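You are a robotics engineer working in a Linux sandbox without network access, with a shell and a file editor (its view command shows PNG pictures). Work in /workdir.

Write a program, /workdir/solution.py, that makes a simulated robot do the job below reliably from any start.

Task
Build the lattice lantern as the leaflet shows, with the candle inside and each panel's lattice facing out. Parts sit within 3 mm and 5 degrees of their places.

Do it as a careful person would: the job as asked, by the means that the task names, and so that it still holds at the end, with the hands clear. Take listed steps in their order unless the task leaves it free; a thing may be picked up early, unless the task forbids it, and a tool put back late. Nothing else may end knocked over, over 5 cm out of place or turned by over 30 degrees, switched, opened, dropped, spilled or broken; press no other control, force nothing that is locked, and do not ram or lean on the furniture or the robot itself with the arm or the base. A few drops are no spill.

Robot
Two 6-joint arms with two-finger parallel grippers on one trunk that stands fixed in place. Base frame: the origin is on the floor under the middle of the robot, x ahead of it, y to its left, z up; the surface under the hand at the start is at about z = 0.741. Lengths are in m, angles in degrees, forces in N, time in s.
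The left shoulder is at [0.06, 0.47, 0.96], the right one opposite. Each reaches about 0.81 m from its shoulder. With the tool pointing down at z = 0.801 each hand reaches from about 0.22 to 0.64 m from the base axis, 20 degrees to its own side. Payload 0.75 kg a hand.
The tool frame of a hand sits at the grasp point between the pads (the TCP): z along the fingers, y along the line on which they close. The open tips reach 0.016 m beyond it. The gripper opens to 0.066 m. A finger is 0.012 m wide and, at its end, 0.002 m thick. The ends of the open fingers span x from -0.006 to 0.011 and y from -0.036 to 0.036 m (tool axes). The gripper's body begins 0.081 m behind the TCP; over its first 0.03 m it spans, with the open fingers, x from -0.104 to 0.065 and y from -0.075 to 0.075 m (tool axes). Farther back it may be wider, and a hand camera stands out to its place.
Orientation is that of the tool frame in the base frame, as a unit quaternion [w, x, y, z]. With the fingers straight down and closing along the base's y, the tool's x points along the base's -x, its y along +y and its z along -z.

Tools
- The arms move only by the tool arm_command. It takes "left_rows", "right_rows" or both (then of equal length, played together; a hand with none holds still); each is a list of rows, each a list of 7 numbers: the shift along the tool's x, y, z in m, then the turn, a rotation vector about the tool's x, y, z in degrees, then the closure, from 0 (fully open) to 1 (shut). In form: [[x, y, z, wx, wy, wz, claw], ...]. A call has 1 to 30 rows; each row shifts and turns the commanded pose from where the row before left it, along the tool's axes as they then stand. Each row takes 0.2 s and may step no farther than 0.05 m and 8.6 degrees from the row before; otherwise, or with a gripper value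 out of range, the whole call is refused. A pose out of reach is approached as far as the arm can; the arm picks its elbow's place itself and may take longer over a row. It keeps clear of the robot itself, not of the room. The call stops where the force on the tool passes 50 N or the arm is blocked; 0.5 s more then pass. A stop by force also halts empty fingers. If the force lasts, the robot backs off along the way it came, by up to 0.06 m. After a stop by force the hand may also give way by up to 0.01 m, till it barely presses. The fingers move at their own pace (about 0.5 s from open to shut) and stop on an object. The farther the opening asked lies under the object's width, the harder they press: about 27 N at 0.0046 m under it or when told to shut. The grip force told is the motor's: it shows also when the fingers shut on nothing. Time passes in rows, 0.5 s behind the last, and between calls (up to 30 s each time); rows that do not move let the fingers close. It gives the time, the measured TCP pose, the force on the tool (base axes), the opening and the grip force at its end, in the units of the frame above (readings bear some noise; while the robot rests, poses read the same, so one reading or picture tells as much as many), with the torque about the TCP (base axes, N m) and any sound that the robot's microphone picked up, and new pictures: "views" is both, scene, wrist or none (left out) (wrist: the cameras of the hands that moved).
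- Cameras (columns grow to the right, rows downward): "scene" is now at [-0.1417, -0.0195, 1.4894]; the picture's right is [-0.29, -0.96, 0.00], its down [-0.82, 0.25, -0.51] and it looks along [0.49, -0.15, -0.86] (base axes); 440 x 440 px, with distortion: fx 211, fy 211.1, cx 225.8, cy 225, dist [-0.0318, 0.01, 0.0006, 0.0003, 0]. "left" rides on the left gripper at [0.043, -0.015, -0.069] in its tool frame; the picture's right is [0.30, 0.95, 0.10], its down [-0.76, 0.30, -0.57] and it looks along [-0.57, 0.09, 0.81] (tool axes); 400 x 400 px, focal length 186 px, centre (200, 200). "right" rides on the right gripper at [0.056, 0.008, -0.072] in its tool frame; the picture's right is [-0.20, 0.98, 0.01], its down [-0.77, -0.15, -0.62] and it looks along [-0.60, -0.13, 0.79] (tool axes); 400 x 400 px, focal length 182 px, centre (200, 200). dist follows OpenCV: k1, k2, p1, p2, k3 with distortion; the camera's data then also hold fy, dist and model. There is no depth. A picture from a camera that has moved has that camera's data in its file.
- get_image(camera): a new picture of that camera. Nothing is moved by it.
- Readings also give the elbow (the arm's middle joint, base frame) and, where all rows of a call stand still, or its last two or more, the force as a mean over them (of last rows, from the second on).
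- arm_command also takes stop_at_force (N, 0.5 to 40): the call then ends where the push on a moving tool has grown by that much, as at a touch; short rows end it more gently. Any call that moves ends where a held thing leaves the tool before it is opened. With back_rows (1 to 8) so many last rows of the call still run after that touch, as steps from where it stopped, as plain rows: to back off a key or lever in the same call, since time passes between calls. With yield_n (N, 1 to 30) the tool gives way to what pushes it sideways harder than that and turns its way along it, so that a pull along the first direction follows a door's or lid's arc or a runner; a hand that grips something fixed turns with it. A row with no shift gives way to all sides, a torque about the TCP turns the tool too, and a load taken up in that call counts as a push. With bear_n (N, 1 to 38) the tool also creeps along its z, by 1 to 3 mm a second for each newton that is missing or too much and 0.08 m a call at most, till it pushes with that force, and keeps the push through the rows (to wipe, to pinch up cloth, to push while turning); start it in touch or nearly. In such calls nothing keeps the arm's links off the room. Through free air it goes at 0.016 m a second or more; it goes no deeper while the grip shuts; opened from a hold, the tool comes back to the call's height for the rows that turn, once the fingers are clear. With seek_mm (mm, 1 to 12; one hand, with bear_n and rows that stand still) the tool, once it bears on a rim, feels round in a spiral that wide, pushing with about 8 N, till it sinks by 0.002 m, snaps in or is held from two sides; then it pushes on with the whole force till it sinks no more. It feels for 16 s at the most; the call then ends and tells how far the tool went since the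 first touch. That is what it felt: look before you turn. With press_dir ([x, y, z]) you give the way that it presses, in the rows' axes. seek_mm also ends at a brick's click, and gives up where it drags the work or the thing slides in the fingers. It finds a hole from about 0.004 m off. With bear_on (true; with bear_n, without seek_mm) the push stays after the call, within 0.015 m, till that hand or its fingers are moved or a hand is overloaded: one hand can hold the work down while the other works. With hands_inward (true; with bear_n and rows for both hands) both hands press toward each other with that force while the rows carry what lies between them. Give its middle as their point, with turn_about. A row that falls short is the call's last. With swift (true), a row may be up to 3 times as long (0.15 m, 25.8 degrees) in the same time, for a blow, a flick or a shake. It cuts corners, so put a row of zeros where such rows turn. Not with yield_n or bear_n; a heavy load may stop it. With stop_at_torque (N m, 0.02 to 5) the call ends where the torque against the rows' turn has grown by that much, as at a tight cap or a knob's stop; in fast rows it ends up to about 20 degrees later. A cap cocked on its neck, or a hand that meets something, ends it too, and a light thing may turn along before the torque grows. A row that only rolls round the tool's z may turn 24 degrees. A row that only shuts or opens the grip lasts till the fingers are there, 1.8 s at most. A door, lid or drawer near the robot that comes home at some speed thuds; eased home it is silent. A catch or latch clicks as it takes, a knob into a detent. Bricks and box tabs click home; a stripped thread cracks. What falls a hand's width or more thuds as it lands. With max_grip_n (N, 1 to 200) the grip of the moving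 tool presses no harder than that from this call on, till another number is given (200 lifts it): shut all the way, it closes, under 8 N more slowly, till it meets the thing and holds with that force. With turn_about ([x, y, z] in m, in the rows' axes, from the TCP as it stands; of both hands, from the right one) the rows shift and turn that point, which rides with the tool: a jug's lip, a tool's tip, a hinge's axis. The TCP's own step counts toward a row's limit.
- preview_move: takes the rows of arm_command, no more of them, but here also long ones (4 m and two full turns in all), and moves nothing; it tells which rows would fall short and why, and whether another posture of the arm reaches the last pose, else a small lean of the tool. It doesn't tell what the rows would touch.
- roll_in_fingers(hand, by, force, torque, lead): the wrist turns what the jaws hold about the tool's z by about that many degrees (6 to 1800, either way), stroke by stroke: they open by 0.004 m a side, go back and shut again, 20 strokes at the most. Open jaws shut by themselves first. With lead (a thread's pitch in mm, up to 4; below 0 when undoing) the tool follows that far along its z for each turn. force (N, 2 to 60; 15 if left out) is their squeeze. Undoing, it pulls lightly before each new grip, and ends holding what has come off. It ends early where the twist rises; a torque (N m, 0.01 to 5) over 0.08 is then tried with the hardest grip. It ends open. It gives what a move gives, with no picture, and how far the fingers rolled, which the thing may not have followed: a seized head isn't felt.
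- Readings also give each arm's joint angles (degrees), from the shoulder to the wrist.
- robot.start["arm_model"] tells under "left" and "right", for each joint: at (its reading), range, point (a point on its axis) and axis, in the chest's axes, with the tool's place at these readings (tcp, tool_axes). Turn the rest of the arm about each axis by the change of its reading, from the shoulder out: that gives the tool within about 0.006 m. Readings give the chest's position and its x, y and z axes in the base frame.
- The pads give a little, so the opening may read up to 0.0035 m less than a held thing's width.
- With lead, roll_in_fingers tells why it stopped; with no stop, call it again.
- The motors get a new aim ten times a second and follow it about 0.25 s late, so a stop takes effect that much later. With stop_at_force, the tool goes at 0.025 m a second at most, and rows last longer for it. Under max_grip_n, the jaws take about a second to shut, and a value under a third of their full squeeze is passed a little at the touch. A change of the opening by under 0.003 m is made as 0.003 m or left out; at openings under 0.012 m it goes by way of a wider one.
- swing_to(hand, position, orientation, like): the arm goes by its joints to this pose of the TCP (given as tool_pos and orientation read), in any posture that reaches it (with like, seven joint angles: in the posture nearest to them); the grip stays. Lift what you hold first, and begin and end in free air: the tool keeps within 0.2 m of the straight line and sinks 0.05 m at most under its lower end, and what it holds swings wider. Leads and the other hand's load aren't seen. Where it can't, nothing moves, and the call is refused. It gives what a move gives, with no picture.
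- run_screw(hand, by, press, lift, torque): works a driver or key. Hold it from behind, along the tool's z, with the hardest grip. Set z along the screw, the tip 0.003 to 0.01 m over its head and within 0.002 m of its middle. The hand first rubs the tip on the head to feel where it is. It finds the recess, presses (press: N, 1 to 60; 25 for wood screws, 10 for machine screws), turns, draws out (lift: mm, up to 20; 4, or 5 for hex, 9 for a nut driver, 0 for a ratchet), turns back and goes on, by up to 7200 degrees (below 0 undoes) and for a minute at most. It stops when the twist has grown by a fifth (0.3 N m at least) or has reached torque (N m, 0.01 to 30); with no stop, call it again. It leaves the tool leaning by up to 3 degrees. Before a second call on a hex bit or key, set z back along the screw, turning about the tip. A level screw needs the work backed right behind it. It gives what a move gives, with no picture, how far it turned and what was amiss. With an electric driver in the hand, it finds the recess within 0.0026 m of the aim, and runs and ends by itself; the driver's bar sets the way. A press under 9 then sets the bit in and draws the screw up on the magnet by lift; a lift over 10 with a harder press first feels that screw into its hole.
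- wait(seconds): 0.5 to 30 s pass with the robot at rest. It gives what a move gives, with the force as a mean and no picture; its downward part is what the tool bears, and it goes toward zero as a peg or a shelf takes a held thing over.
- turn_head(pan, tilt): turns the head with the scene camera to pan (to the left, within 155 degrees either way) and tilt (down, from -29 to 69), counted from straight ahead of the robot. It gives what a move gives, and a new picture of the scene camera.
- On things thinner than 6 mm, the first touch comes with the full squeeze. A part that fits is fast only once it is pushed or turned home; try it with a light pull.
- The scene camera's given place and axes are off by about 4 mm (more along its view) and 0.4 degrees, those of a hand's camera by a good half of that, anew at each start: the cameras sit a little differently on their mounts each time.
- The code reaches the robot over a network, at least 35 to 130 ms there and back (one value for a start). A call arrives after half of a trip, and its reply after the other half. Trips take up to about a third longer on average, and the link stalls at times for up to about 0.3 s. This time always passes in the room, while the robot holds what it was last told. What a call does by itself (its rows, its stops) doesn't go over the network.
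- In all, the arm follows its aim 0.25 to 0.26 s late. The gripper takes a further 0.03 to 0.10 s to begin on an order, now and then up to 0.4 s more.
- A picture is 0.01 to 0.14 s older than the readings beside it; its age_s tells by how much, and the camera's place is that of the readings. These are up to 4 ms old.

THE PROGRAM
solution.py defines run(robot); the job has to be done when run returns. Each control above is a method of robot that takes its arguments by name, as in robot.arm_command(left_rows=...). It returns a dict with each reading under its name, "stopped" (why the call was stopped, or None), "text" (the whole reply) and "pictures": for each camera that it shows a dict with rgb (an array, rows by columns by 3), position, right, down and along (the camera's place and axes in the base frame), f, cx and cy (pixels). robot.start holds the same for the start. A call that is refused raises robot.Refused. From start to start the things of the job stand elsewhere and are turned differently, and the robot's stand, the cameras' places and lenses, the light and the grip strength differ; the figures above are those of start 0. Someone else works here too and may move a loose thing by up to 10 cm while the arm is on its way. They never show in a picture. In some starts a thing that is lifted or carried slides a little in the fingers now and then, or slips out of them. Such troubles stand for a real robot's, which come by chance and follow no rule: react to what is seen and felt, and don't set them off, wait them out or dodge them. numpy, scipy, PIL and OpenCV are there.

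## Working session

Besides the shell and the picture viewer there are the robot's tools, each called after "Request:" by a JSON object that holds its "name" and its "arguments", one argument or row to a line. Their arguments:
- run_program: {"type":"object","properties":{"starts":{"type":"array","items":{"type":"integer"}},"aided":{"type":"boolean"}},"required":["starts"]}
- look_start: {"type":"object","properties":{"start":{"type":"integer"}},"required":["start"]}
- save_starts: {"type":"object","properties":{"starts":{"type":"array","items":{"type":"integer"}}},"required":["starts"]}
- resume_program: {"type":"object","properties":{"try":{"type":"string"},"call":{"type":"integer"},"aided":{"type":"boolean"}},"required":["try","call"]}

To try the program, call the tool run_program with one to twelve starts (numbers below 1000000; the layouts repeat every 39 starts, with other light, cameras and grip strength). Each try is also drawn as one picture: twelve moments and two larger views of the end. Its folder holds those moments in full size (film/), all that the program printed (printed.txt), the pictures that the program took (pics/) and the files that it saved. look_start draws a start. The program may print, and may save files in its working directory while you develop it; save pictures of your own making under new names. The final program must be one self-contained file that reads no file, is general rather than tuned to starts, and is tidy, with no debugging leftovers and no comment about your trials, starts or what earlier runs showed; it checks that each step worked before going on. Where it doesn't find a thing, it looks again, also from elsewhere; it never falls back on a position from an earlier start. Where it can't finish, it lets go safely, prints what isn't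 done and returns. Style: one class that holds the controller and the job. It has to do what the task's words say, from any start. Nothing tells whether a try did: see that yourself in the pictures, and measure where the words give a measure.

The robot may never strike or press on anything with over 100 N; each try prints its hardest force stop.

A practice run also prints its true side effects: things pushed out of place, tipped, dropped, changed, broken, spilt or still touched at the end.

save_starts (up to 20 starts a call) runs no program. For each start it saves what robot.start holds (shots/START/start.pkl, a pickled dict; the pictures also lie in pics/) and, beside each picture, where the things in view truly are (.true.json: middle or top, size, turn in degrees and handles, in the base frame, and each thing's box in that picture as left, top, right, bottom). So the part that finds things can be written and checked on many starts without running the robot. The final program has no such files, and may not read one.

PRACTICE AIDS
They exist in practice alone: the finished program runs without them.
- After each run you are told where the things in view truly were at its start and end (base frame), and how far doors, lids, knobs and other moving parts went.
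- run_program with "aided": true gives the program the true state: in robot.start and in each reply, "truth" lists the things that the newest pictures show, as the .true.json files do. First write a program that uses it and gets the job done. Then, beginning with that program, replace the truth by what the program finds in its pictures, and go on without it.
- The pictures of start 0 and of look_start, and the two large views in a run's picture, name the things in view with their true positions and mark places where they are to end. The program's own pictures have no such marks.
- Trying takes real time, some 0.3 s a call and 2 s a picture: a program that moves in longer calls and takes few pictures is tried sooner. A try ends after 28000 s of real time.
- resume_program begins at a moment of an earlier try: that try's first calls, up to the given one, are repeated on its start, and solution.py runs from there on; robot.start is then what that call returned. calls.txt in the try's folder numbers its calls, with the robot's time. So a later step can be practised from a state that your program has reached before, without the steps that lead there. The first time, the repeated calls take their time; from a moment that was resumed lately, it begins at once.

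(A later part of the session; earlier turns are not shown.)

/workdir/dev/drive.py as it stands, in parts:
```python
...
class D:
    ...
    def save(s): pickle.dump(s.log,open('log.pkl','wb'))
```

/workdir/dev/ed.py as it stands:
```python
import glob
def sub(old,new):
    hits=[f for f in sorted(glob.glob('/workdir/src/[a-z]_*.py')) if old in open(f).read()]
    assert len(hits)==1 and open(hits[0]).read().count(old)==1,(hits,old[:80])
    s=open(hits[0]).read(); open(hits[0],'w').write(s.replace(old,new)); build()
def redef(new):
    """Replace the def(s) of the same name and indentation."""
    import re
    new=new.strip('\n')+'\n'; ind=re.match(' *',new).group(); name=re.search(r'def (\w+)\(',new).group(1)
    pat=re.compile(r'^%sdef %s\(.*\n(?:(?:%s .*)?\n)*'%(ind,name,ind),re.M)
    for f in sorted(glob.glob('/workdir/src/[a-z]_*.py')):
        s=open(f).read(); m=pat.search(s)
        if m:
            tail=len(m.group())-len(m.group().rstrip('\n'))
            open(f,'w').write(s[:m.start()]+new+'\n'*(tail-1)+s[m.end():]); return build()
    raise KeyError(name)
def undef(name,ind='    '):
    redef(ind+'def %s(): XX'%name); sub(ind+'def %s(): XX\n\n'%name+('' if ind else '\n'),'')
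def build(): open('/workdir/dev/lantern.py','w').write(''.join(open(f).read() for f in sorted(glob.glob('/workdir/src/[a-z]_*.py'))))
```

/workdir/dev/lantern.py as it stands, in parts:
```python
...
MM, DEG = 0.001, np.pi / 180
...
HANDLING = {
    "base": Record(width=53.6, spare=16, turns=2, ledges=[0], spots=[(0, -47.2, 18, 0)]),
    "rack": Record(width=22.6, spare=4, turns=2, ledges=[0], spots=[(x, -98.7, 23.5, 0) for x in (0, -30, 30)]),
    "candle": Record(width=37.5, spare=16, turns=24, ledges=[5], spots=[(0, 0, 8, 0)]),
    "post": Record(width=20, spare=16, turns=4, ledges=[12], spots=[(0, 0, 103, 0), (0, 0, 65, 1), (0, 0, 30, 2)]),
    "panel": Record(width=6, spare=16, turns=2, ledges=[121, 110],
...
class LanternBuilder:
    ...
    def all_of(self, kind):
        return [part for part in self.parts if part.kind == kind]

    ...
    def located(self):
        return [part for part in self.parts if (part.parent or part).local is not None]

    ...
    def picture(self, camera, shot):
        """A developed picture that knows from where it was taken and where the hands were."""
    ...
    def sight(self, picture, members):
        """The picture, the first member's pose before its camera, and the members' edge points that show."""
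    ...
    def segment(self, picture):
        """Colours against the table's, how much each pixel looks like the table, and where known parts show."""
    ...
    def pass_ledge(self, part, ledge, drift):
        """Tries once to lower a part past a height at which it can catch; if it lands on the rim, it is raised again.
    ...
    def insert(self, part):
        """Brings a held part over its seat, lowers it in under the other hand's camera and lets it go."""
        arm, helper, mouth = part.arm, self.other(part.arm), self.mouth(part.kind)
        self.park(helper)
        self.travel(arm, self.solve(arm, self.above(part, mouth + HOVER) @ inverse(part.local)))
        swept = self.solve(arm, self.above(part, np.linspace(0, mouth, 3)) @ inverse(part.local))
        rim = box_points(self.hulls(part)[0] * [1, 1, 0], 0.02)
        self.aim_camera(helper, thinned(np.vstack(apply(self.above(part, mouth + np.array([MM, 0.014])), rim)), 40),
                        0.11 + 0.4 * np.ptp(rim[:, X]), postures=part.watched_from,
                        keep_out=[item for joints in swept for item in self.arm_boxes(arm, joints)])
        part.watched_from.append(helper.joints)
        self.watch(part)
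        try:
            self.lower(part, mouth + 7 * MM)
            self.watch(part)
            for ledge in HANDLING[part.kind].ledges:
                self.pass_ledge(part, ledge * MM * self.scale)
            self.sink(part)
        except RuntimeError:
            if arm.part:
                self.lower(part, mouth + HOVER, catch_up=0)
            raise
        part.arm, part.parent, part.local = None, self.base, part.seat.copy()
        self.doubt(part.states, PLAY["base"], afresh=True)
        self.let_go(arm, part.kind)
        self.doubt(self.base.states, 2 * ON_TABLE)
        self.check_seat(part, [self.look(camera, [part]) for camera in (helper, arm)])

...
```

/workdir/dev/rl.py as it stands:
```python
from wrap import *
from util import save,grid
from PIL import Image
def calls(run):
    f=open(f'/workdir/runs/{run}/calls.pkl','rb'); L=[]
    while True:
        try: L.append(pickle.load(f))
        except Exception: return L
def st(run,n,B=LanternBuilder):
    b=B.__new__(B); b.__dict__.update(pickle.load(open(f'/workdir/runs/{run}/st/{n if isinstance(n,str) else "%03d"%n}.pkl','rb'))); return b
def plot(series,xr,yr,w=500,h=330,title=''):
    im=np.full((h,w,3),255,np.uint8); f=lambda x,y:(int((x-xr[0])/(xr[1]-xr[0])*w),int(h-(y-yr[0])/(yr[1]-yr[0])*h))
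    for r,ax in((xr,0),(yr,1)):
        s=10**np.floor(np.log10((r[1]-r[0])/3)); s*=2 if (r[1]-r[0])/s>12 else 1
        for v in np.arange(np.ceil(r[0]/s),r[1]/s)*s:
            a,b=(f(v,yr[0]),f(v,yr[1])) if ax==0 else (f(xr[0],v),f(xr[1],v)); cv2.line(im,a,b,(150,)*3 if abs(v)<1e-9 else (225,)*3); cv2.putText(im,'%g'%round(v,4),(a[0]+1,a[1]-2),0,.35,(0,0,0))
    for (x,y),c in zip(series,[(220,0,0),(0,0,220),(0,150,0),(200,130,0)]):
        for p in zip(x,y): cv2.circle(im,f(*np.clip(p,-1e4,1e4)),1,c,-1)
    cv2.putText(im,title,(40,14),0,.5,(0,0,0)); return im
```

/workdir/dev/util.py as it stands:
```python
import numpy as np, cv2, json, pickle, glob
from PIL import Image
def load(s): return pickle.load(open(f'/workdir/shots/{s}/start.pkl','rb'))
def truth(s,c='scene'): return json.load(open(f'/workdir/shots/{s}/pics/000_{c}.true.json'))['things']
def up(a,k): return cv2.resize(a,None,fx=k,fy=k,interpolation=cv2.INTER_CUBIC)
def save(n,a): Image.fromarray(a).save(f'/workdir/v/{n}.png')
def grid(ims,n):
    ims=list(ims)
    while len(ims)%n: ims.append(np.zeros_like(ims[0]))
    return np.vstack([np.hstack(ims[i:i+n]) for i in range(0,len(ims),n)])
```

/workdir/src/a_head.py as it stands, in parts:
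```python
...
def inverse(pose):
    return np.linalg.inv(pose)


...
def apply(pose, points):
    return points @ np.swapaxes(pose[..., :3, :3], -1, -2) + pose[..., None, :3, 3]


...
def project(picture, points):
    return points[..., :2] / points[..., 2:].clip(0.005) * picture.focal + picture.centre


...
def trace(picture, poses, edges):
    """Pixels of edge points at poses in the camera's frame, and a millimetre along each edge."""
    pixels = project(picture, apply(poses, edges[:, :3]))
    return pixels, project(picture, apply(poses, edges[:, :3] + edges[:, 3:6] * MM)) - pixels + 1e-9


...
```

Request:
{"name": "run_program", "arguments": {
  "starts": [10,11,12,13,14,15,16,17,18,19,20,21]
}}

```text
start 10: the program ran to its end; ended at 197 s after 75 calls; force stops 0; side effects: lantern candle is still touched; picture: runs/015_start10/film.png
truly, at the start (base frame, m): lantern base middle [0.469, -0.063, 0.748], turned 126.0 degrees; grooved post middle [0.46, 0.199, 0.816], turned 87.0 degrees; grooved post middle [0.526, 0.195, 0.816], turned -105.0 degrees; grooved post middle [0.457, 0.133, 0.816], turned -170.0 degrees; grooved post middle [0.523, 0.129, 0.816], turned 74.0 degrees; lattice panel middle [0.345, -0.258, 0.798], turned 102.0 degrees; lattice panel middle [0.396, -0.248, 0.798], turned 102.0 degrees; lattice panel middle [0.448, -0.237, 0.798], turned 102.0 degrees; lattice panel middle [0.5, -0.226, 0.798], turned 102.0 degrees; battery candle middle [0.319, -0.02, 0.755], turned 129.0 degrees; top rail middle [0.5, -0.375, 0.744], turned -9.0 degrees; top rail middle [0.335, 0.189, 0.744], turned -96.0 degrees; dark handle bar middle [0.283, 0.109, 0.748], turned -74.0 degrees; panel holder middle [0.422, -0.242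, 0.751], turned -78.0 degrees; post holder middle [0.491, 0.164, 0.751], turned -93.0 degrees
truly, at the end (base frame, m): lantern base middle [0.415, -0.073, 0.748], turned 127.0 degrees; grooved post middle [0.46, 0.199, 0.816], turned 87.0 degrees; grooved post middle [0.526, 0.195, 0.816], turned -105.0 degrees; grooved post middle [0.457, 0.133, 0.816], turned -170.0 degrees; grooved post middle [0.523, 0.129, 0.816], turned 74.0 degrees; lattice panel middle [0.345, -0.258, 0.798], turned 102.0 degrees; lattice panel middle [0.396, -0.248, 0.798], turned 102.0 degrees; lattice panel middle [0.448, -0.237, 0.798], turned 102.0 degrees; lattice panel middle [0.5, -0.226, 0.798], turned 102.0 degrees; battery candle middle [0.414, -0.075, 0.782], turned 115.0 degrees; top rail middle [0.5, -0.375, 0.744], turned -9.0 degrees; top rail middle [0.335, 0.189, 0.744], turned -96.0 degrees; dark handle bar middle [0.283, 0.109, 0.748], turned -74.0 degrees; post holder middle [0.491, 0.164, 0.751], turned -93.0 degrees; panel holder middle [0.422, -0.242, 0.751], turned -78.0 degrees; leaflet middle [0.757, 0.002, 0.874], turned -98.0 degrees
47 Trouble: base 1 is not where it was
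                                                                                                                                 ~~~~~~~~~~~~~~~~^^
  File "/workdir/dev/lantern.py", line 1629, in fit_next
    self.insert(part)
    ~~~~~~~~~~~^^^^^^
  File "/workdir/dev/wrap.py", line 53, in insert
    try: return super().insert(p)
                ~~~~~~~~~~~~~~^^^
  File "/workdir/dev/lantern.py", line 1568, in insert
    self.pass_ledge(part, ledge * MM * self.scale)
    ~~~~~~~~~~~~~~~^^^^^^^^^^^^^^^^^^^^^^^^^^^^^^^
TypeError: Dev.pass_ledge() missing 1 required positional argument: 'drift'

fitted 0

start 11: the program ran to its end; ended at 203 s after 87 calls; force stops 0; side effects: lantern candle is still touched; picture: runs/015_start11/film.png
truly, at the start (base frame, m): lantern base middle [0.432, -0.124, 0.746], turned 87.0 degrees; grooved post middle [0.468, 0.187, 0.814], turned 3.0 degrees; grooved post middle [0.532, 0.201, 0.814], turned 8.0 degrees; grooved post middle [0.481, 0.123, 0.814], turned -156.0 degrees; grooved post middle [0.546, 0.137, 0.814], turned -1.0 degrees; lattice panel middle [0.304, -0.306, 0.797], turned 90.0 degrees; lattice panel middle [0.356, -0.306, 0.797], turned 90.0 degrees; lattice panel middle [0.409, -0.306, 0.797], turned 90.0 degrees; lattice panel middle [0.461, -0.306, 0.797], turned 90.0 degrees; battery candle middle [0.563, -0.058, 0.754], turned -120.0 degrees; top rail middle [0.325, 0.11, 0.743], turned -165.0 degrees; top rail middle [0.434, -0.478, 0.743], turned 62.0 degrees; dark handle bar middle [0.43, 0.283, 0.746], turned -6.0 degrees; panel holder middle [0.382, -0.306, 0.749], turned -90.0 degrees; candleholder middle [0.488, -0.602, 0.764], turned -147.0 degrees
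truly, at the end (base frame, m): lantern base middle [0.361, -0.043, 0.746], turned 87.0 degrees; grooved post middle [0.468, 0.187, 0.814], turned 3.0 degrees; grooved post middle [0.532, 0.201, 0.814], turned 8.0 degrees; grooved post middle [0.481, 0.123, 0.814], turned -156.0 degrees; grooved post middle [0.546, 0.137, 0.814], turned -1.0 degrees; lattice panel middle [0.304, -0.306, 0.797], turned 90.0 degrees; lattice panel middle [0.356, -0.306, 0.797], turned 90.0 degrees; lattice panel middle [0.461, -0.306, 0.797], turned 90.0 degrees; battery candle middle [0.36, -0.042, 0.784], turned 150.0 degrees; top rail middle [0.325, 0.11, 0.743], turned -165.0 degrees; dark handle bar middle [0.43, 0.283, 0.746], turned -6.0 degrees; post holder middle [0.507, 0.162, 0.749], turned -78.0 degrees; panel holder middle [0.382, -0.306, 0.749], turned -90.0 degrees; leaflet middle [0.781, -0.014, 0.871], turned -94.0 degrees
truly, parts that move: display tray left wall turns from 90 (shut) to 0 (open) degrees: -0 at the start, -0 to -0 on the way, -0 at the end
                                                                                                                                 ~~~~~~~~~~~~~~~~^^
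  File "/workdir/dev/lantern.py", line 1629, in fit_next
    self.insert(part)
    ~~~~~~~~~~~^^^^^^
  File "/workdir/dev/wrap.py", line 53, in insert
    try: return super().insert(p)
                ~~~~~~~~~~~~~~^^^
  File "/workdir/dev/lantern.py", line 1568, in insert
    self.pass_ledge(part, ledge * MM * self.scale)
    ~~~~~~~~~~~~~~~^^^^^^^^^^^^^^^^^^^^^^^^^^^^^^^
TypeError: Dev.pass_ledge() missing 1 required positional argument: 'drift'

fitted 0

start 12: the program ran to its end; ended at 209 s after 74 calls; force stops 0; side effects: lantern candle is still touched; picture: runs/015_start12/film.png
truly, at the start (base frame, m): lantern base middle [0.482, 0.046, 0.748], turned 5.0 degrees; grooved post middle [0.436, 0.37, 0.822], turned 116.0 degrees; grooved post middle [0.506, 0.387, 0.822], turned 117.0 degrees; grooved post middle [0.453, 0.299, 0.822], turned -72.0 degrees; grooved post middle [0.524, 0.316, 0.822], turned 0.0 degrees; lattice panel middle [0.348, -0.133, 0.803], turned 98.0 degrees; lattice panel middle [0.406, -0.126, 0.803], turned 98.0 degrees; lattice panel middle [0.464, -0.118, 0.803], turned 98.0 degrees; lattice panel middle [0.521, -0.111, 0.803], turned 98.0 degrees; battery candle middle [0.404, 0.154, 0.756], turned 167.0 degrees; top rail middle [0.292, 0.091, 0.743], turned 51.0 degrees; top rail middle [0.307, 0.3, 0.743], turned 142.0 degrees; dark handle bar middle [0.356, -0.338, 0.748], turned 65.0 degrees; panel holder middle [0.435, -0.122, 0.751], turned -82.0 degrees; post holder middle [0.48, 0.343, 0.751], turned -76.0 degrees
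truly, at the end (base frame, m): lantern base middle [0.482, 0.046, 0.748], turned 5.0 degrees; grooved post middle [0.436, 0.37, 0.822], turned 116.0 degrees; grooved post middle [0.453, 0.299, 0.822], turned -72.0 degrees; grooved post middle [0.524, 0.316, 0.822], turned 0.0 degrees; lattice panel middle [0.348, -0.133, 0.803], turned 98.0 degrees; lattice panel middle [0.406, -0.126, 0.803], turned 98.0 degrees; lattice panel middle [0.464, -0.118, 0.803], turned 98.0 degrees; lattice panel middle [0.521, -0.111, 0.803], turned 98.0 degrees; battery candle middle [0.479, 0.046, 0.785], turned 27.0 degrees; top rail middle [0.292, 0.091, 0.743], turned 51.0 degrees; top rail middle [0.307, 0.3, 0.743], turned 142.0 degrees; dark handle bar middle [0.356, -0.338, 0.748], turned 65.0 degrees; panel holder middle [0.435, -0.122, 0.751], turned -82.0 degrees; leaflet middle [0.724, 0.06, 0.877], turned -90.0 degrees; post holder middle [0.48, 0.343, 0.751], turned -76.0 degrees
                                                                                                                                 ~~~~~~~~~~~~~~~~^^
  File "/workdir/dev/lantern.py", line 1629, in fit_next
    self.insert(part)
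    ~~~~~~~~~~~^^^^^^
  File "/workdir/dev/wrap.py", line 53, in insert
    try: return super().insert(p)
                ~~~~~~~~~~~~~~^^^
  File "/workdir/dev/lantern.py", line 1568, in insert
    self.pass_ledge(part, ledge * MM * self.scale)
    ~~~~~~~~~~~~~~~^^^^^^^^^^^^^^^^^^^^^^^^^^^^^^^
TypeError: Dev.pass_ledge() missing 1 required positional argument: 'drift'

fitted 0

start 13: the program ran to its end; ended at 899 s after 354 calls; force stops 0; side effects: none; picture: runs/015_start13/film.png
truly, at the start (base frame, m): lantern base middle [0.505, 0.067, 0.752], turned -125.0 degrees; grooved post middle [0.591, 0.356, 0.819], turned 93.0 degrees; grooved post middle [0.656, 0.347, 0.819], turned 160.0 degrees; grooved post middle [0.583, 0.291, 0.819], turned -21.0 degrees; grooved post middle [0.647, 0.283, 0.819], turned -111.0 degrees; lattice panel middle [0.344, -0.093, 0.802], turned -96.0 degrees; lattice panel middle [0.396, -0.098, 0.802], turned 84.0 degrees; lattice panel middle [0.448, -0.103, 0.802], turned 84.0 degrees; lattice panel middle [0.5, -0.108, 0.802], turned 84.0 degrees; battery candle middle [0.368, 0.352, 0.759], turned 70.0 degrees; top rail middle [0.428, 0.322, 0.748], turned -93.0 degrees; top rail middle [0.491, 0.384, 0.748], turned -85.0 degrees; dark handle bar middle [0.528, -0.259, 0.752], turned 108.0 degrees; panel holder middle [0.422, -0.1, 0.755], turned -96.0 degrees
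truly, at the end (base frame, m): lantern base middle [0.392, 0.066, 0.752], turned -96.0 degrees; grooved post middle [0.591, 0.356, 0.819], turned 93.0 degrees; grooved post middle [0.656, 0.347, 0.819], turned 160.0 degrees; grooved post middle [0.583, 0.291, 0.819], turned -21.0 degrees; grooved post middle [0.647, 0.283, 0.819], turned -111.0 degrees; lattice panel middle [0.344, -0.093, 0.802], turned -96.0 degrees; lattice panel middle [0.396, -0.098, 0.802], turned 84.0 degrees; lattice panel middle [0.448, -0.103, 0.802], turned 84.0 degrees; lattice panel middle [0.5, -0.108, 0.802], turned 84.0 degrees; battery candle middle [0.351, 0.447, 0.759], turned 69.0 degrees; top rail middle [0.428, 0.322, 0.748], turned -93.0 degrees; top rail middle [0.491, 0.384, 0.748], turned -85.0 degrees; dark handle bar middle [0.528, -0.259, 0.752], turned 108.0 degrees; candleholder middle [0.418, -0.409, 0.764], turned -66.0 degrees; candleholder middle [0.541, -0.41, 0.764], turned -131.0 degrees; display tray left wall middle [0.426, -0.557, 0.743], turned to -0.0 degrees (shut 90.0, open 0.0)
truly, parts that move: display tray left wall turns from 90 (shut) to 0 (open) degrees: -0 at the start, -0 to -0 on the way, -0 at the end; display tray left ear turns from 90 (shut) to 0 (open) degrees: -0 at the start, -0 to -0 on the way, -0 at the end; display tray back wall turns from 90 (shut) to 0 (open) degrees: -0 at the start, -0 to -0 on the way, -0 at the end; display tray wall top turns from 90 (shut) to 0 (open) degrees: -0 at the start, -0 to -0 on the way, -0 at the end; display tray inner wall turns from 90 (shut) to 0 (open) degrees: -0 at the start, -0 to -0 on the way, -0 at the end
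93 Trouble: candle 1 cannot be made out
116 Trouble: candle 1 cannot be made out
140 Trouble: candle 1 cannot be made out
163 Trouble: candle 1 cannot be made out
187 Trouble: candle 1 cannot be made out
211 Trouble: candle 1 cannot be made out
233 Trouble: candle 1 cannot be made out
257 Trouble: candle 1 cannot be made out
281 Trouble: candle 1 cannot be made out
305 Trouble: candle 1 cannot be made out
329 Trouble: candle 1 cannot be made out
353 Trouble: candle 1 cannot be made out
354 Not fitted: candle 1, post 1, post 2, post 3, post 4, panel 1, panel 2, panel 3, panel 4, rail 1, rail 2, handle 1
fitted 0

start 14: the program ran to its end; ended at 202 s after 79 calls; force stops 0; side effects: lantern candle is still touched; picture: runs/015_start14/film.png
truly, at the start (base frame, m): lantern base middle [0.528, 0.022, 0.745], turned 162.0 degrees; grooved post middle [0.564, 0.306, 0.821], turned 74.0 degrees; grooved post middle [0.636, 0.287, 0.821], turned -104.0 degrees; grooved post middle [0.545, 0.234, 0.821], turned 89.0 degrees; grooved post middle [0.617, 0.215, 0.821], turned -97.0 degrees; lattice panel middle [0.468, -0.19, 0.801], turned 90.0 degrees; lattice panel middle [0.527, -0.19, 0.801], turned 90.0 degrees; lattice panel middle [0.586, -0.189, 0.801], turned 90.0 degrees; lattice panel middle [0.645, -0.189, 0.801], turned 90.0 degrees; battery candle middle [0.377, -0.128, 0.753], turned -97.0 degrees; top rail middle [0.344, 0.095, 0.741], turned -85.0 degrees; top rail middle [0.39, 0.256, 0.741], turned -97.0 degrees; dark handle bar middle [0.38, -0.352, 0.745], turned 75.0 degrees; panel holder middle [0.557, -0.19, 0.748], turned -90.0 degrees; candleholder middle [0.511, -0.495, 0.756], turned -40.0 degrees; candleholder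 middle [0.35, -0.503, 0.756], turned -80.0 degrees
truly, at the end (base frame, m): lantern base middle [0.445, -0.011, 0.745], turned 163.0 degrees; grooved post middle [0.564, 0.306, 0.821], turned 74.0 degrees; grooved post middle [0.636, 0.287, 0.821], turned -104.0 degrees; grooved post middle [0.545, 0.234, 0.821], turned 89.0 degrees; grooved post middle [0.617, 0.215, 0.821], turned -97.0 degrees; lattice panel middle [0.468, -0.19, 0.801], turned 90.0 degrees; lattice panel middle [0.527, -0.19, 0.801], turned 90.0 degrees; lattice panel middle [0.586, -0.189, 0.801], turned 90.0 degrees; lattice panel middle [0.645, -0.189, 0.801], turned 90.0 degrees; battery candle middle [0.444, -0.011, 0.783], turned -87.0 degrees; top rail middle [0.344, 0.095, 0.741], turned -85.0 degrees; top rail middle [0.39, 0.256, 0.741], turned -97.0 degrees; dark handle bar middle [0.38, -0.352, 0.745], turned 75.0 degrees; panel holder middle [0.557, -0.19, 0.748], turned -90.0 degrees; post holder middle [0.591, 0.261, 0.748], turned -105.0 degrees; leaflet middle [0.819, -0.004, 0.857], turned -94.0 degrees
truly, parts that move: display tray left wall turns from 90 (shut) to 0 (open) degrees: -0 at the start, -0 to -0 on the way, -0 at the end
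50 Trouble: base 1 is not where it was
                                                                                                                                 ~~~~~~~~~~~~~~~~^^
  File "/workdir/dev/lantern.py", line 1629, in fit_next
    self.insert(part)
    ~~~~~~~~~~~^^^^^^
  File "/workdir/dev/wrap.py", line 53, in insert
    try: return super().insert(p)
                ~~~~~~~~~~~~~~^^^
  File "/workdir/dev/lantern.py", line 1568, in insert
    self.pass_ledge(part, ledge * MM * self.scale)
    ~~~~~~~~~~~~~~~^^^^^^^^^^^^^^^^^^^^^^^^^^^^^^^
TypeError: Dev.pass_ledge() missing 1 required positional argument: 'drift'

fitted 0

start 15: the program ran to its end; ended at 206 s after 91 calls; force stops 0; side effects: lantern candle is still touched; picture: runs/015_start15/film.png
truly, at the start (base frame, m): lantern base middle [0.519, 0.112, 0.755], turned -9.0 degrees; grooved post middle [0.53, 0.357, 0.822], turned 158.0 degrees; grooved post middle [0.593, 0.339, 0.822], turned -99.0 degrees; grooved post middle [0.512, 0.295, 0.822], turned -29.0 degrees; grooved post middle [0.575, 0.277, 0.822], turned -29.0 degrees; lattice panel middle [0.4, -0.058, 0.805], turned 80.0 degrees; lattice panel middle [0.451, -0.068, 0.805], turned 80.0 degrees; lattice panel middle [0.502, -0.077, 0.805], turned 80.0 degrees; lattice panel middle [0.553, -0.086, 0.805], turned 80.0 degrees; battery candle middle [0.304, 0.104, 0.763], turned -14.0 degrees; top rail middle [0.503, 0.448, 0.751], turned -168.0 degrees; top rail middle [0.432, -0.224, 0.751], turned -162.0 degrees; dark handle bar middle [0.392, 0.337, 0.755], turned -3.0 degrees; panel holder middle [0.477, -0.072, 0.758], turned -100.0 degrees; post holder middle [0.553, 0.317, 0.758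], turned -106.0 degrees; leaflet middle [0.784, 0.198, 0.874], turned -87.0 degrees
truly, at the end (base frame, m): lantern base middle [0.42, 0.076, 0.755], turned -8.0 degrees; grooved post middle [0.53, 0.357, 0.822], turned 158.0 degrees; grooved post middle [0.593, 0.339, 0.822], turned -99.0 degrees; grooved post middle [0.512, 0.295, 0.822], turned -29.0 degrees; grooved post middle [0.575, 0.277, 0.822], turned -29.0 degrees; lattice panel middle [0.4, -0.058, 0.805], turned 80.0 degrees; lattice panel middle [0.451, -0.068, 0.805], turned 80.0 degrees; lattice panel middle [0.502, -0.077, 0.805], turned 80.0 degrees; lattice panel middle [0.553, -0.086, 0.805], turned 80.0 degrees; battery candle middle [0.419, 0.078, 0.788], turned 19.0 degrees; top rail middle [0.503, 0.448, 0.751], turned -168.0 degrees; top rail middle [0.432, -0.224, 0.751], turned -162.0 degrees; dark handle bar middle [0.392, 0.337, 0.755], turned -3.0 degrees; panel holder middle [0.477, -0.072, 0.758], turned -100.0 degrees; post holder middle [0.553, 0.317, 0.758], turned -106.0 degrees; leaflet middle [0.784, 0.198, 0.874], turned -87.0 degrees
truly, parts that move: display tray left wall turns from 90 (shut) to 0 (open) degrees: -0 at the start, -0 to -0 on the way, -0 at the end
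                                                                                                                                 ~~~~~~~~~~~~~~~~^^
  File "/workdir/dev/lantern.py", line 1629, in fit_next
    self.insert(part)
    ~~~~~~~~~~~^^^^^^
  File "/workdir/dev/wrap.py", line 53, in insert
    try: return super().insert(p)
                ~~~~~~~~~~~~~~^^^
  File "/workdir/dev/lantern.py", line 1568, in insert
    self.pass_ledge(part, ledge * MM * self.scale)
    ~~~~~~~~~~~~~~~^^^^^^^^^^^^^^^^^^^^^^^^^^^^^^^
TypeError: Dev.pass_ledge() missing 1 required positional argument: 'drift'

fitted 0

start 16: the program ran to its end; ended at 212 s after 85 calls; force stops 0; side effects: lantern candle is still touched; picture: runs/015_start16/film.png
truly, at the start (base frame, m): lantern base middle [0.494, -0.004, 0.756], turned -2.0 degrees; grooved post middle [0.449, 0.372, 0.826], turned 90.0 degrees; grooved post middle [0.516, 0.372, 0.826], turned 166.0 degrees; grooved post middle [0.448, 0.304, 0.826], turned 166.0 degrees; grooved post middle [0.516, 0.304, 0.826], turned 94.0 degrees; lattice panel middle [0.365, -0.201, 0.808], turned 93.0 degrees; lattice panel middle [0.419, -0.199, 0.808], turned 93.0 degrees; lattice panel middle [0.473, -0.196, 0.808], turned 93.0 degrees; lattice panel middle [0.527, -0.194, 0.808], turned 93.0 degrees; battery candle middle [0.376, -0.079, 0.764], turned -148.0 degrees; top rail middle [0.488, -0.343, 0.752], turned 4.0 degrees; top rail middle [0.385, 0.114, 0.752], turned 1.0 degrees; dark handle bar middle [0.37, 0.379, 0.756], turned 101.0 degrees; panel holder middle [0.446, -0.198, 0.759], turned -87.0 degrees; post holder middle [0.482, 0.338, 0.759], turned -90.0 degrees; leaflet middle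 [0.728, 0.031, 0.875], turned -106.0 degrees
truly, at the end (base frame, m): lantern base middle [0.475, -0.002, 0.756], turned 26.0 degrees; grooved post middle [0.449, 0.372, 0.826], turned 90.0 degrees; grooved post middle [0.448, 0.304, 0.826], turned 166.0 degrees; grooved post middle [0.516, 0.304, 0.826], turned 94.0 degrees; lattice panel middle [0.365, -0.201, 0.808], turned 93.0 degrees; lattice panel middle [0.419, -0.199, 0.808], turned 93.0 degrees; lattice panel middle [0.473, -0.196, 0.808], turned 93.0 degrees; lattice panel middle [0.527, -0.194, 0.808], turned 93.0 degrees; battery candle middle [0.474, -0.003, 0.794], turned -133.0 degrees; top rail middle [0.488, -0.343, 0.752], turned 4.0 degrees; top rail middle [0.385, 0.114, 0.752], turned 1.0 degrees; dark handle bar middle [0.37, 0.379, 0.756], turned 101.0 degrees; panel holder middle [0.446, -0.198, 0.759], turned -87.0 degrees; leaflet middle [0.728, 0.031, 0.875], turned -106.0 degrees; post holder middle [0.482, 0.338, 0.759], turned -90.0 degrees; candleholder middle [0.495, -0.493, 0.771], turned 153.0 degrees
truly, parts that move: display tray left wall turns from 90 (shut) to 0 (open) degrees: -0 at the start, -0 to -0 on the way, -0 at the end
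                                                                                                                                 ~~~~~~~~~~~~~~~~^^
  File "/workdir/dev/lantern.py", line 1629, in fit_next
    self.insert(part)
    ~~~~~~~~~~~^^^^^^
  File "/workdir/dev/wrap.py", line 53, in insert
    try: return super().insert(p)
                ~~~~~~~~~~~~~~^^^
  File "/workdir/dev/lantern.py", line 1568, in insert
    self.pass_ledge(part, ledge * MM * self.scale)
    ~~~~~~~~~~~~~~~^^^^^^^^^^^^^^^^^^^^^^^^^^^^^^^
TypeError: Dev.pass_ledge() missing 1 required positional argument: 'drift'

fitted 0

start 17: the program ran to its end; ended at 185 s after 72 calls; force stops 0; side effects: lantern candle is still touched; picture: runs/015_start17/film.png
truly, at the start (base frame, m): lantern base middle [0.458, 0.115, 0.753], turned 75.0 degrees; grooved post middle [0.46, 0.378, 0.82], turned -111.0 degrees; grooved post middle [0.524, 0.37, 0.82], turned -19.0 degrees; grooved post middle [0.451, 0.314, 0.82], turned 172.0 degrees; grooved post middle [0.515, 0.305, 0.82], turned 5.0 degrees; lattice panel middle [0.338, -0.064, 0.803], turned 89.0 degrees; lattice panel middle [0.39, -0.065, 0.803], turned 89.0 degrees; lattice panel middle [0.442, -0.065, 0.803], turned 89.0 degrees; lattice panel middle [0.494, -0.066, 0.803], turned 89.0 degrees; battery candle middle [0.287, 0.112, 0.76], turned 139.0 degrees; top rail middle [0.31, 0.233, 0.749], turned 67.0 degrees; top rail middle [0.586, -0.059, 0.749], turned -120.0 degrees; dark handle bar middle [0.485, 0.45, 0.753], turned 13.0 degrees; panel holder middle [0.416, -0.065, 0.756], turned -91.0 degrees; post holder middle [0.488, 0.342, 0.756], turned -98.0 degrees; leaflet middle [0.723,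 0.251, 0.868], turned -96.0 degrees
truly, at the end (base frame, m): lantern base middle [0.458, 0.115, 0.753], turned 75.0 degrees; grooved post middle [0.46, 0.378, 0.82], turned -111.0 degrees; grooved post middle [0.524, 0.37, 0.82], turned -19.0 degrees; grooved post middle [0.451, 0.314, 0.82], turned 172.0 degrees; grooved post middle [0.515, 0.305, 0.82], turned 5.0 degrees; lattice panel middle [0.338, -0.064, 0.803], turned 89.0 degrees; lattice panel middle [0.39, -0.065, 0.803], turned 89.0 degrees; lattice panel middle [0.442, -0.065, 0.803], turned 89.0 degrees; lattice panel middle [0.494, -0.066, 0.803], turned 89.0 degrees; battery candle middle [0.458, 0.117, 0.787], turned -82.0 degrees; top rail middle [0.31, 0.233, 0.749], turned 67.0 degrees; top rail middle [0.586, -0.059, 0.749], turned -120.0 degrees; dark handle bar middle [0.485, 0.45, 0.753], turned 13.0 degrees; panel holder middle [0.416, -0.065, 0.756], turned -91.0 degrees; post holder middle [0.488, 0.342, 0.756], turned -98.0 degrees; leaflet middle [0.723, 0.251, 0.868], turned -96.0 degrees
truly, parts that move: display tray left wall turns from 90 (shut) to 0 (open) degrees: -0 at the start, -0 to -0 on the way, -0 at the end; display tray left ear turns from 90 (shut) to 0 (open) degrees: -0 at the start, -0 to -0 on the way, -0 at the end
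                                                                                                                                 ~~~~~~~~~~~~~~~~^^
  File "/workdir/dev/lantern.py", line 1629, in fit_next
    self.insert(part)
    ~~~~~~~~~~~^^^^^^
  File "/workdir/dev/wrap.py", line 53, in insert
    try: return super().insert(p)
                ~~~~~~~~~~~~~~^^^
  File "/workdir/dev/lantern.py", line 1568, in insert
    self.pass_ledge(part, ledge * MM * self.scale)
    ~~~~~~~~~~~~~~~^^^^^^^^^^^^^^^^^^^^^^^^^^^^^^^
TypeError: Dev.pass_ledge() missing 1 required positional argument: 'drift'

fitted 0

start 18: the program ran to its end; ended at 218 s after 85 calls; force stops 0; side effects: lantern candle is still touched; picture: runs/015_start18/film.png
truly, at the start (base frame, m): lantern base middle [0.541, -0.042, 0.745], turned -90.0 degrees; grooved post middle [0.337, 0.255, 0.817], turned 11.0 degrees; grooved post middle [0.401, 0.284, 0.817], turned -143.0 degrees; grooved post middle [0.365, 0.191, 0.817], turned -149.0 degrees; grooved post middle [0.429, 0.22, 0.817], turned 105.0 degrees; lattice panel middle [0.409, -0.231, 0.798], turned 67.0 degrees; lattice panel middle [0.461, -0.253, 0.798], turned 67.0 degrees; lattice panel middle [0.512, -0.274, 0.798], turned 67.0 degrees; lattice panel middle [0.563, -0.296, 0.798], turned 67.0 degrees; battery candle middle [0.577, 0.17, 0.753], turned -59.0 degrees; top rail middle [0.27, -0.124, 0.741], turned -88.0 degrees; top rail middle [0.374, -0.012, 0.741], turned -82.0 degrees; dark handle bar middle [0.298, 0.109, 0.745], turned -94.0 degrees; post holder middle [0.383, 0.238, 0.748], turned -66.0 degrees; panel holder middle [0.486, -0.264, 0.748], turned -113.0 degrees; leaflet middle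 [0.774, -0.007, 0.865], turned -81.0 degrees
truly, at the end (base frame, m): lantern base middle [0.493, -0.04, 0.745], turned -90.0 degrees; grooved post middle [0.337, 0.255, 0.817], turned 11.0 degrees; grooved post middle [0.401, 0.284, 0.817], turned -143.0 degrees; grooved post middle [0.365, 0.191, 0.817], turned -149.0 degrees; grooved post middle [0.429, 0.22, 0.817], turned 105.0 degrees; lattice panel middle [0.409, -0.231, 0.798], turned 67.0 degrees; lattice panel middle [0.461, -0.253, 0.798], turned 67.0 degrees; lattice panel middle [0.512, -0.274, 0.798], turned 67.0 degrees; lattice panel middle [0.563, -0.296, 0.798], turned 67.0 degrees; battery candle middle [0.493, -0.04, 0.782], turned -102.0 degrees; top rail middle [0.27, -0.124, 0.741], turned -88.0 degrees; top rail middle [0.374, -0.012, 0.741], turned -82.0 degrees; dark handle bar middle [0.298, 0.109, 0.745], turned -94.0 degrees; panel holder middle [0.486, -0.264, 0.748], turned -113.0 degrees; leaflet middle [0.774, -0.007, 0.865], turned -81.0 degrees; post holder middle [0.383, 0.238, 0.748], turned -66.0 degrees
                                                                                                                                 ~~~~~~~~~~~~~~~~^^
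  File "/workdir/dev/lantern.py", line 1629, in fit_next
    self.insert(part)
    ~~~~~~~~~~~^^^^^^
  File "/workdir/dev/wrap.py", line 53, in insert
    try: return super().insert(p)
                ~~~~~~~~~~~~~~^^^
  File "/workdir/dev/lantern.py", line 1568, in insert
    self.pass_ledge(part, ledge * MM * self.scale)
    ~~~~~~~~~~~~~~~^^^^^^^^^^^^^^^^^^^^^^^^^^^^^^^
TypeError: Dev.pass_ledge() missing 1 required positional argument: 'drift'

fitted 0

start 19: the program ran to its end; ended at 237 s after 97 calls; force stops 0; side effects: lantern candle is still touched; picture: runs/015_start19/film.png
truly, at the start (base frame, m): lantern base middle [0.462, 0.141, 0.745], turned -150.0 degrees; grooved post middle [0.426, 0.401, 0.816], turned 70.0 degrees; grooved post middle [0.49, 0.377, 0.816], turned -21.0 degrees; grooved post middle [0.402, 0.337, 0.816], turned -32.0 degrees; grooved post middle [0.466, 0.313, 0.816], turned -97.0 degrees; lattice panel middle [0.342, -0.093, 0.798], turned 105.0 degrees; lattice panel middle [0.395, -0.079, 0.798], turned 105.0 degrees; lattice panel middle [0.448, -0.065, 0.798], turned 105.0 degrees; lattice panel middle [0.501, -0.051, 0.798], turned 105.0 degrees; battery candle middle [0.331, 0.269, 0.753], turned 59.0 degrees; top rail middle [0.407, -0.238, 0.741], turned -50.0 degrees; top rail middle [0.274, 0.416, 0.741], turned -12.0 degrees; dark handle bar middle [0.276, 0.259, 0.745], turned -67.0 degrees; panel holder middle [0.421, -0.072, 0.748], turned -75.0 degrees; post holder middle [0.446, 0.357, 0.748], turned -111.0 degrees
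truly, at the end (base frame, m): lantern base middle [0.356, 0.059, 0.745], turned -165.0 degrees; grooved post middle [0.426, 0.401, 0.816], turned 70.0 degrees; grooved post middle [0.49, 0.377, 0.816], turned -21.0 degrees; grooved post middle [0.402, 0.337, 0.816], turned -32.0 degrees; grooved post middle [0.466, 0.313, 0.816], turned -97.0 degrees; lattice panel middle [0.342, -0.093, 0.798], turned 105.0 degrees; lattice panel middle [0.395, -0.079, 0.798], turned 105.0 degrees; lattice panel middle [0.448, -0.065, 0.798], turned 105.0 degrees; lattice panel middle [0.501, -0.051, 0.798], turned 105.0 degrees; battery candle middle [0.355, 0.059, 0.78], turned -102.0 degrees; top rail middle [0.407, -0.238, 0.741], turned -50.0 degrees; top rail middle [0.274, 0.416, 0.741], turned -12.0 degrees; dark handle bar middle [0.276, 0.259, 0.745], turned -67.0 degrees; panel holder middle [0.421, -0.072, 0.748], turned -75.0 degrees; candleholder middle [0.547, -0.435, 0.756], turned -104.0 degrees; post holder middle [0.446, 0.357, 0.748], turned -111.0 degrees
truly, parts that move: display tray left wall turns from 90 (shut) to 0 (open) degrees: -0 at the start, -0 to -0 on the way, -0 at the end
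                                                                                                                                 ~~~~~~~~~~~~~~~~^^
  File "/workdir/dev/lantern.py", line 1629, in fit_next
    self.insert(part)
    ~~~~~~~~~~~^^^^^^
  File "/workdir/dev/wrap.py", line 53, in insert
    try: return super().insert(p)
                ~~~~~~~~~~~~~~^^^
  File "/workdir/dev/lantern.py", line 1568, in insert
    self.pass_ledge(part, ledge * MM * self.scale)
    ~~~~~~~~~~~~~~~^^^^^^^^^^^^^^^^^^^^^^^^^^^^^^^
TypeError: Dev.pass_ledge() missing 1 required positional argument: 'drift'

fitted 0

start 20: the program ran to its end; ended at 236 s after 89 calls; force stops 0; side effects: lantern candle is still touched; picture: runs/015_start20/film.png
truly, at the start (base frame, m): lantern base middle [0.441, -0.045, 0.753], turned 92.0 degrees; grooved post middle [0.449, 0.21, 0.827], turned 155.0 degrees; grooved post middle [0.516, 0.185, 0.827], turned -20.0 degrees; grooved post middle [0.424, 0.143, 0.827], turned -115.0 degrees; grooved post middle [0.491, 0.118, 0.827], turned -97.0 degrees; lattice panel middle [0.294, -0.221, 0.808], turned 90.0 degrees; lattice panel middle [0.352, -0.221, 0.808], turned 90.0 degrees; lattice panel middle [0.409, -0.221, 0.808], turned 90.0 degrees; lattice panel middle [0.467, -0.222, 0.808], turned 90.0 degrees; battery candle middle [0.319, 0.097, 0.761], turned -84.0 degrees; top rail middle [0.241, -0.098, 0.749], turned 70.0 degrees; top rail middle [0.23, 0.201, 0.749], turned -88.0 degrees; dark handle bar middle [0.4, -0.432, 0.753], turned -103.0 degrees; panel holder middle [0.38, -0.221, 0.756], turned -90.0 degrees; post holder middle [0.47, 0.164, 0.756], turned -110.0 degrees; leaflet middle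 [0.708, 0.0, 0.866], turned -101.0 degrees
truly, at the end (base frame, m): lantern base middle [0.441, -0.045, 0.753], turned 92.0 degrees; grooved post middle [0.449, 0.21, 0.827], turned 155.0 degrees; grooved post middle [0.516, 0.185, 0.827], turned -20.0 degrees; grooved post middle [0.424, 0.143, 0.827], turned -115.0 degrees; grooved post middle [0.491, 0.118, 0.827], turned -97.0 degrees; lattice panel middle [0.294, -0.221, 0.808], turned 90.0 degrees; lattice panel middle [0.352, -0.221, 0.808], turned 90.0 degrees; lattice panel middle [0.409, -0.221, 0.808], turned 90.0 degrees; lattice panel middle [0.467, -0.222, 0.808], turned 90.0 degrees; battery candle middle [0.441, -0.043, 0.792], turned 173.0 degrees; top rail middle [0.241, -0.098, 0.749], turned 70.0 degrees; top rail middle [0.23, 0.201, 0.749], turned -88.0 degrees; dark handle bar middle [0.4, -0.432, 0.753], turned -103.0 degrees; panel holder middle [0.38, -0.221, 0.756], turned -90.0 degrees; post holder middle [0.47, 0.164, 0.756], turned -110.0 degrees; leaflet middle [0.708, 0.0, 0.866], turned -101.0 degrees
55 Trouble: candle 1 is not where it was
                                                                                                                                 ~~~~~~~~~~~~~~~~^^
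  File "/workdir/dev/lantern.py", line 1629, in fit_next
    self.insert(part)
    ~~~~~~~~~~~^^^^^^
  File "/workdir/dev/wrap.py", line 53, in insert
    try: return super().insert(p)
                ~~~~~~~~~~~~~~^^^
  File "/workdir/dev/lantern.py", line 1568, in insert
    self.pass_ledge(part, ledge * MM * self.scale)
    ~~~~~~~~~~~~~~~^^^^^^^^^^^^^^^^^^^^^^^^^^^^^^^
TypeError: Dev.pass_ledge() missing 1 required positional argument: 'drift'

fitted 0

start 21: the program ran to its end; ended at 238 s after 91 calls; force stops 0; side effects: lantern candle is still touched; picture: runs/015_start21/film.png
truly, at the start (base frame, m): lantern base middle [0.526, 0.004, 0.754], turned 8.0 degrees; grooved post middle [0.477, 0.237, 0.82], turned 92.0 degrees; grooved post middle [0.542, 0.239, 0.82], turned -102.0 degrees; grooved post middle [0.479, 0.172, 0.82], turned 84.0 degrees; grooved post middle [0.544, 0.174, 0.82], turned 15.0 degrees; lattice panel middle [0.445, -0.261, 0.803], turned 113.0 degrees; lattice panel middle [0.493, -0.241, 0.803], turned 113.0 degrees; lattice panel middle [0.541, -0.22, 0.803], turned 113.0 degrees; lattice panel middle [0.589, -0.2, 0.803], turned 113.0 degrees; battery candle middle [0.368, -0.125, 0.761], turned -104.0 degrees; top rail middle [0.316, 0.004, 0.75], turned -69.0 degrees; top rail middle [0.361, 0.234, 0.75], turned -54.0 degrees; dark handle bar middle [0.486, -0.385, 0.754], turned 41.0 degrees; panel holder middle [0.517, -0.231, 0.756], turned -67.0 degrees; candleholder middle [0.388, -0.518, 0.765], turned -83.0 degrees; candleholder middle [0.566, -0.492, 0.771], turned 43.0 degrees
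truly, at the end (base frame, m): lantern base middle [0.448, 0.023, 0.754], turned 9.0 degrees; grooved post middle [0.477, 0.237, 0.82], turned 92.0 degrees; grooved post middle [0.542, 0.239, 0.82], turned -102.0 degrees; grooved post middle [0.479, 0.172, 0.82], turned 84.0 degrees; grooved post middle [0.544, 0.174, 0.82], turned 15.0 degrees; lattice panel middle [0.445, -0.261, 0.803], turned 113.0 degrees; lattice panel middle [0.493, -0.241, 0.803], turned 113.0 degrees; lattice panel middle [0.541, -0.22, 0.803], turned 113.0 degrees; lattice panel middle [0.589, -0.2, 0.803], turned 113.0 degrees; battery candle middle [0.449, 0.024, 0.787], turned 2.0 degrees; top rail middle [0.316, 0.004, 0.75], turned -69.0 degrees; top rail middle [0.361, 0.234, 0.75], turned -54.0 degrees; dark handle bar middle [0.486, -0.385, 0.754], turned 41.0 degrees; post holder middle [0.511, 0.206, 0.756], turned -88.0 degrees; panel holder middle [0.517, -0.231, 0.756], turned -67.0 degrees; leaflet middle [0.781, 0.066, 0.882], turned -82.0 degrees
                                                                                                                                 ~~~~~~~~~~~~~~~~^^
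  File "/workdir/dev/lantern.py", line 1629, in fit_next
    self.insert(part)
    ~~~~~~~~~~~^^^^^^
  File "/workdir/dev/wrap.py", line 53, in insert
    try: return super().insert(p)
                ~~~~~~~~~~~~~~^^^
  File "/workdir/dev/lantern.py", line 1568, in insert
    self.pass_ledge(part, ledge * MM * self.scale)
    ~~~~~~~~~~~~~~~^^^^^^^^^^^^^^^^^^^^^^^^^^^^^^^
TypeError: Dev.pass_ledge() missing 1 required positional argument: 'drift'

fitted 0
```

```bash
cd /workdir/dev; python - <<'EOF'
from ed import *
sub('''            for ledge in HANDLING[part.kind].ledges:
                self.pass_ledge(part, ledge * MM * self.scale)
''','')
EOF
cd ../runs; awk '$1>=44 && $1<=94' 015_start13/log.txt | cut -c1-120; echo; awk '$1>=44 && $1<=66' 015_start20/log.txt | cut -c1-120; ls 015_start13/pics | grep scene.png | head -4; head -c 600 015_start13/calls.txt
```

```text
46 === step candle cpu=7 s=0.9302 z=0.7381
46  slide base 1 left [499.3  70.5] [385.9  68.1] 30
48  pick base 1 left tilt 0 [43.9 -0.  20.7] skew 0
51    confirm base 1 0.62 [499.3  70.6] 145.5
59   closed w=49.6 [-0.3 -0.3  0.3 -0.1 -0.  -0.1]
72   refit base 1 0.57 [-0.2  0.4  0.   0.   0.   0. ]
72 === step candle cpu=9 s=0.9302 z=0.7378
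77   refit candle 1 0.30 [-0.1  0.1  0.   0.   0.   0.7]
80   detect candle 1 scene 0.10 [ 541.2 -552. ]
85   refit candle 1 0.06 [-0.  0.  0.  0.  0. -0.]
88   detect candle 1 scene 0.10 [ 540.6 -553.4]
93   refit candle 1 0.06 [0. 0. 0. 0. 0. 0.]
93 PRINT Trouble: candle 1 cannot be made out
93 === step candle cpu=12 s=0.9302 z=0.7379

44 === step candle cpu=9 s=1.0263 z=0.7419
50   refit candle 1 0.63 [-0.1  0.1  0.   0.   0.  -0.6]
52  pick candle 1 right tilt 24 [ 0.   0.  14.2] skew 0
55    missed right candle 1:1
55    confirm candle 1 0.00 [319.7 100.5] 67.6
55 PRINT Trouble: candle 1 is not where it was
55 === step candle cpu=13 s=1.0259 z=0.7419
58   detect candle 1 scene 0.47 [314.   51.6]
63   refit candle 1 0.61 [ 1. -6.  0.  0.  0. -2.]
64  pick candle 1 right tilt 12 [ 0.   0.  13.3] skew 0
000_scene.png
003_scene.png
102_scene.png
111_scene.png
1 1.9 s swing_to
2 3.7 s swing_to
3 3.8 s get_image
4 11.2 s arm_command
5 11.3 s get_image
6 15.5 s arm_command
7 15.5 s get_image
8 20.9 s arm_command
9 21.0 s get_image
10 27.9 s arm_command
11 30.6 s arm_command
12 30.7 s get_image
13 35.4 s arm_command
14 35.4 s get_image
15 40.5 s arm_command
16 40.6 s get_image
17 47.3 s arm_command
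18 52.1 s arm_command
19 52.1 s get_image
20 55.5 s arm_command
21 55.5 s get_image
22 59.6 s arm_command
23 59.7 s get_image
24 66.4 s arm_command
25 68.2 s arm_command
26 73.2 s arm_command
27 73.2 s get_image
28 80.1 s arm_command
29 80.1 s get_image
30 8
```

```bash
cd /workdir/dev; cat >> rl.py <<'EOF'
def shots(run):
    L=[(n,kw['camera'],r['pictures'][kw['camera']]) for n,k,kw,r in calls(run) if k=='get_image']
    F=sorted((f for f in glob.glob(f'/workdir/runs/{run}/pics/*.png')),key=lambda f:int(os.path.basename(f).split('_')[0]))[-len(L):]
    return {n:(c,p,f) for (n,c,p),f in zip(L,F)}
def shot(S,n): c,p,f=S[n]; assert c in f; return {**p,'rgb':np.array(Image.open(f).convert('RGB'))}
def overlay(b,pic,k=1,parts=None):
    im=cv2.resize(pic.rgb.clip(0,255).astype(np.uint8),None,fx=k,fy=k,interpolation=cv2.INTER_CUBIC)
    for p in b.located() if parts is None else parts:
        _,v,e=b.sight(pic,[p])
        for u in trace(pic,v,e)[0][::2]:
            x,y=((u+.5)*k-.5).round().astype(int); im[y,x]=(255,0,255) if p.misses else (0,255,255)
    return im
def view(run,ns,k=1,cols=3,raw=False):
    S=shots(run); ims=[]
    for n in ns:
        n=min(S,key=lambda m:abs(m-n)); c=S[n][0]; s=shot(S,n)
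        if c=='scene': im=cv2.resize(s['rgb'][40:280,90:400],(int(400*k),int(400*k)),interpolation=cv2.INTER_CUBIC)
        else: b=st(run,n); im=overlay(b,b.picture(b.arms[c=='right'],s),k,[] if raw else None)
        cv2.putText(im,f'{n} {c}',(4,14),0,.5,(255,255,0)); ims.append(im)
    save('a',grid(ims,min(cols,len(ims))))
EOF
cat > vw.py <<'EOF'
from rl import *
import sys
view(sys.argv[1],[int(a) for a in sys.argv[3:] if a!='raw'],float(sys.argv[2]),raw='raw' in sys.argv)
EOF
python vw.py 015_start13 1 3 74 77 80 82 85
```

```text
(no output)
```

View /workdir/v/a.png

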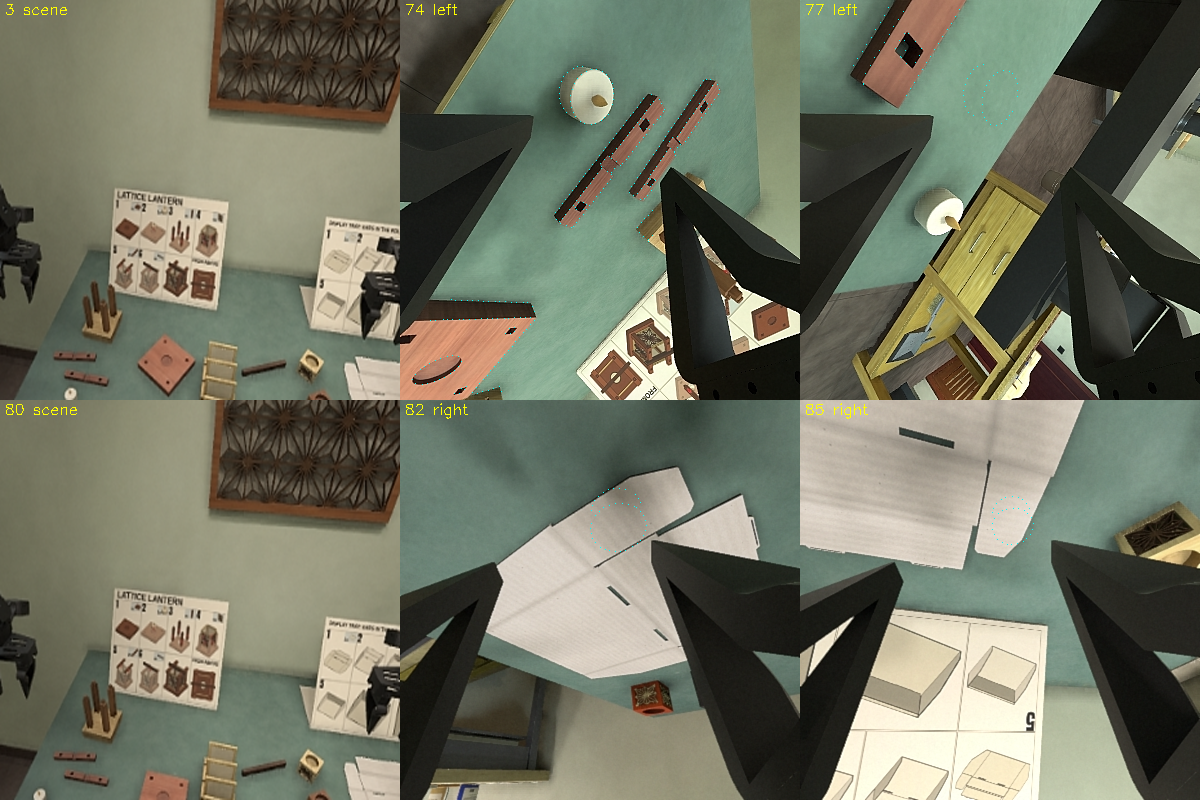

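```bash
cd /workdir/dev; python - <<'EOF'
from rl import *
S=shots('015_start13'); s=shot(S,80); b=st('015_start13','step072'); pic=b.picture(b.head,s)
p=b.all_of('candle')[0]; p.local=None
colour,bare,known=b.segment(pic)
u=project(pic,apply(inverse(pic.eye),np.array([[.351,.447,.755]])))[0].astype(int); print(u,colour[u[1]-2:u[1]+3,u[0]-2:u[0]+3].mean((0,1))*100)
c=lambda a:cv2.resize(a[u[1]-110:u[1]+70,max(0,u[0]-110):u[0]+110].clip(0,255).astype(np.uint8),None,fx=2,fy=2)
save('a',np.hstack([c(pic.rgb),c(np.dstack([bare*255]*3))]))
EOF
```

```text
[242 547] [10.9 13.3 -2. ]
```

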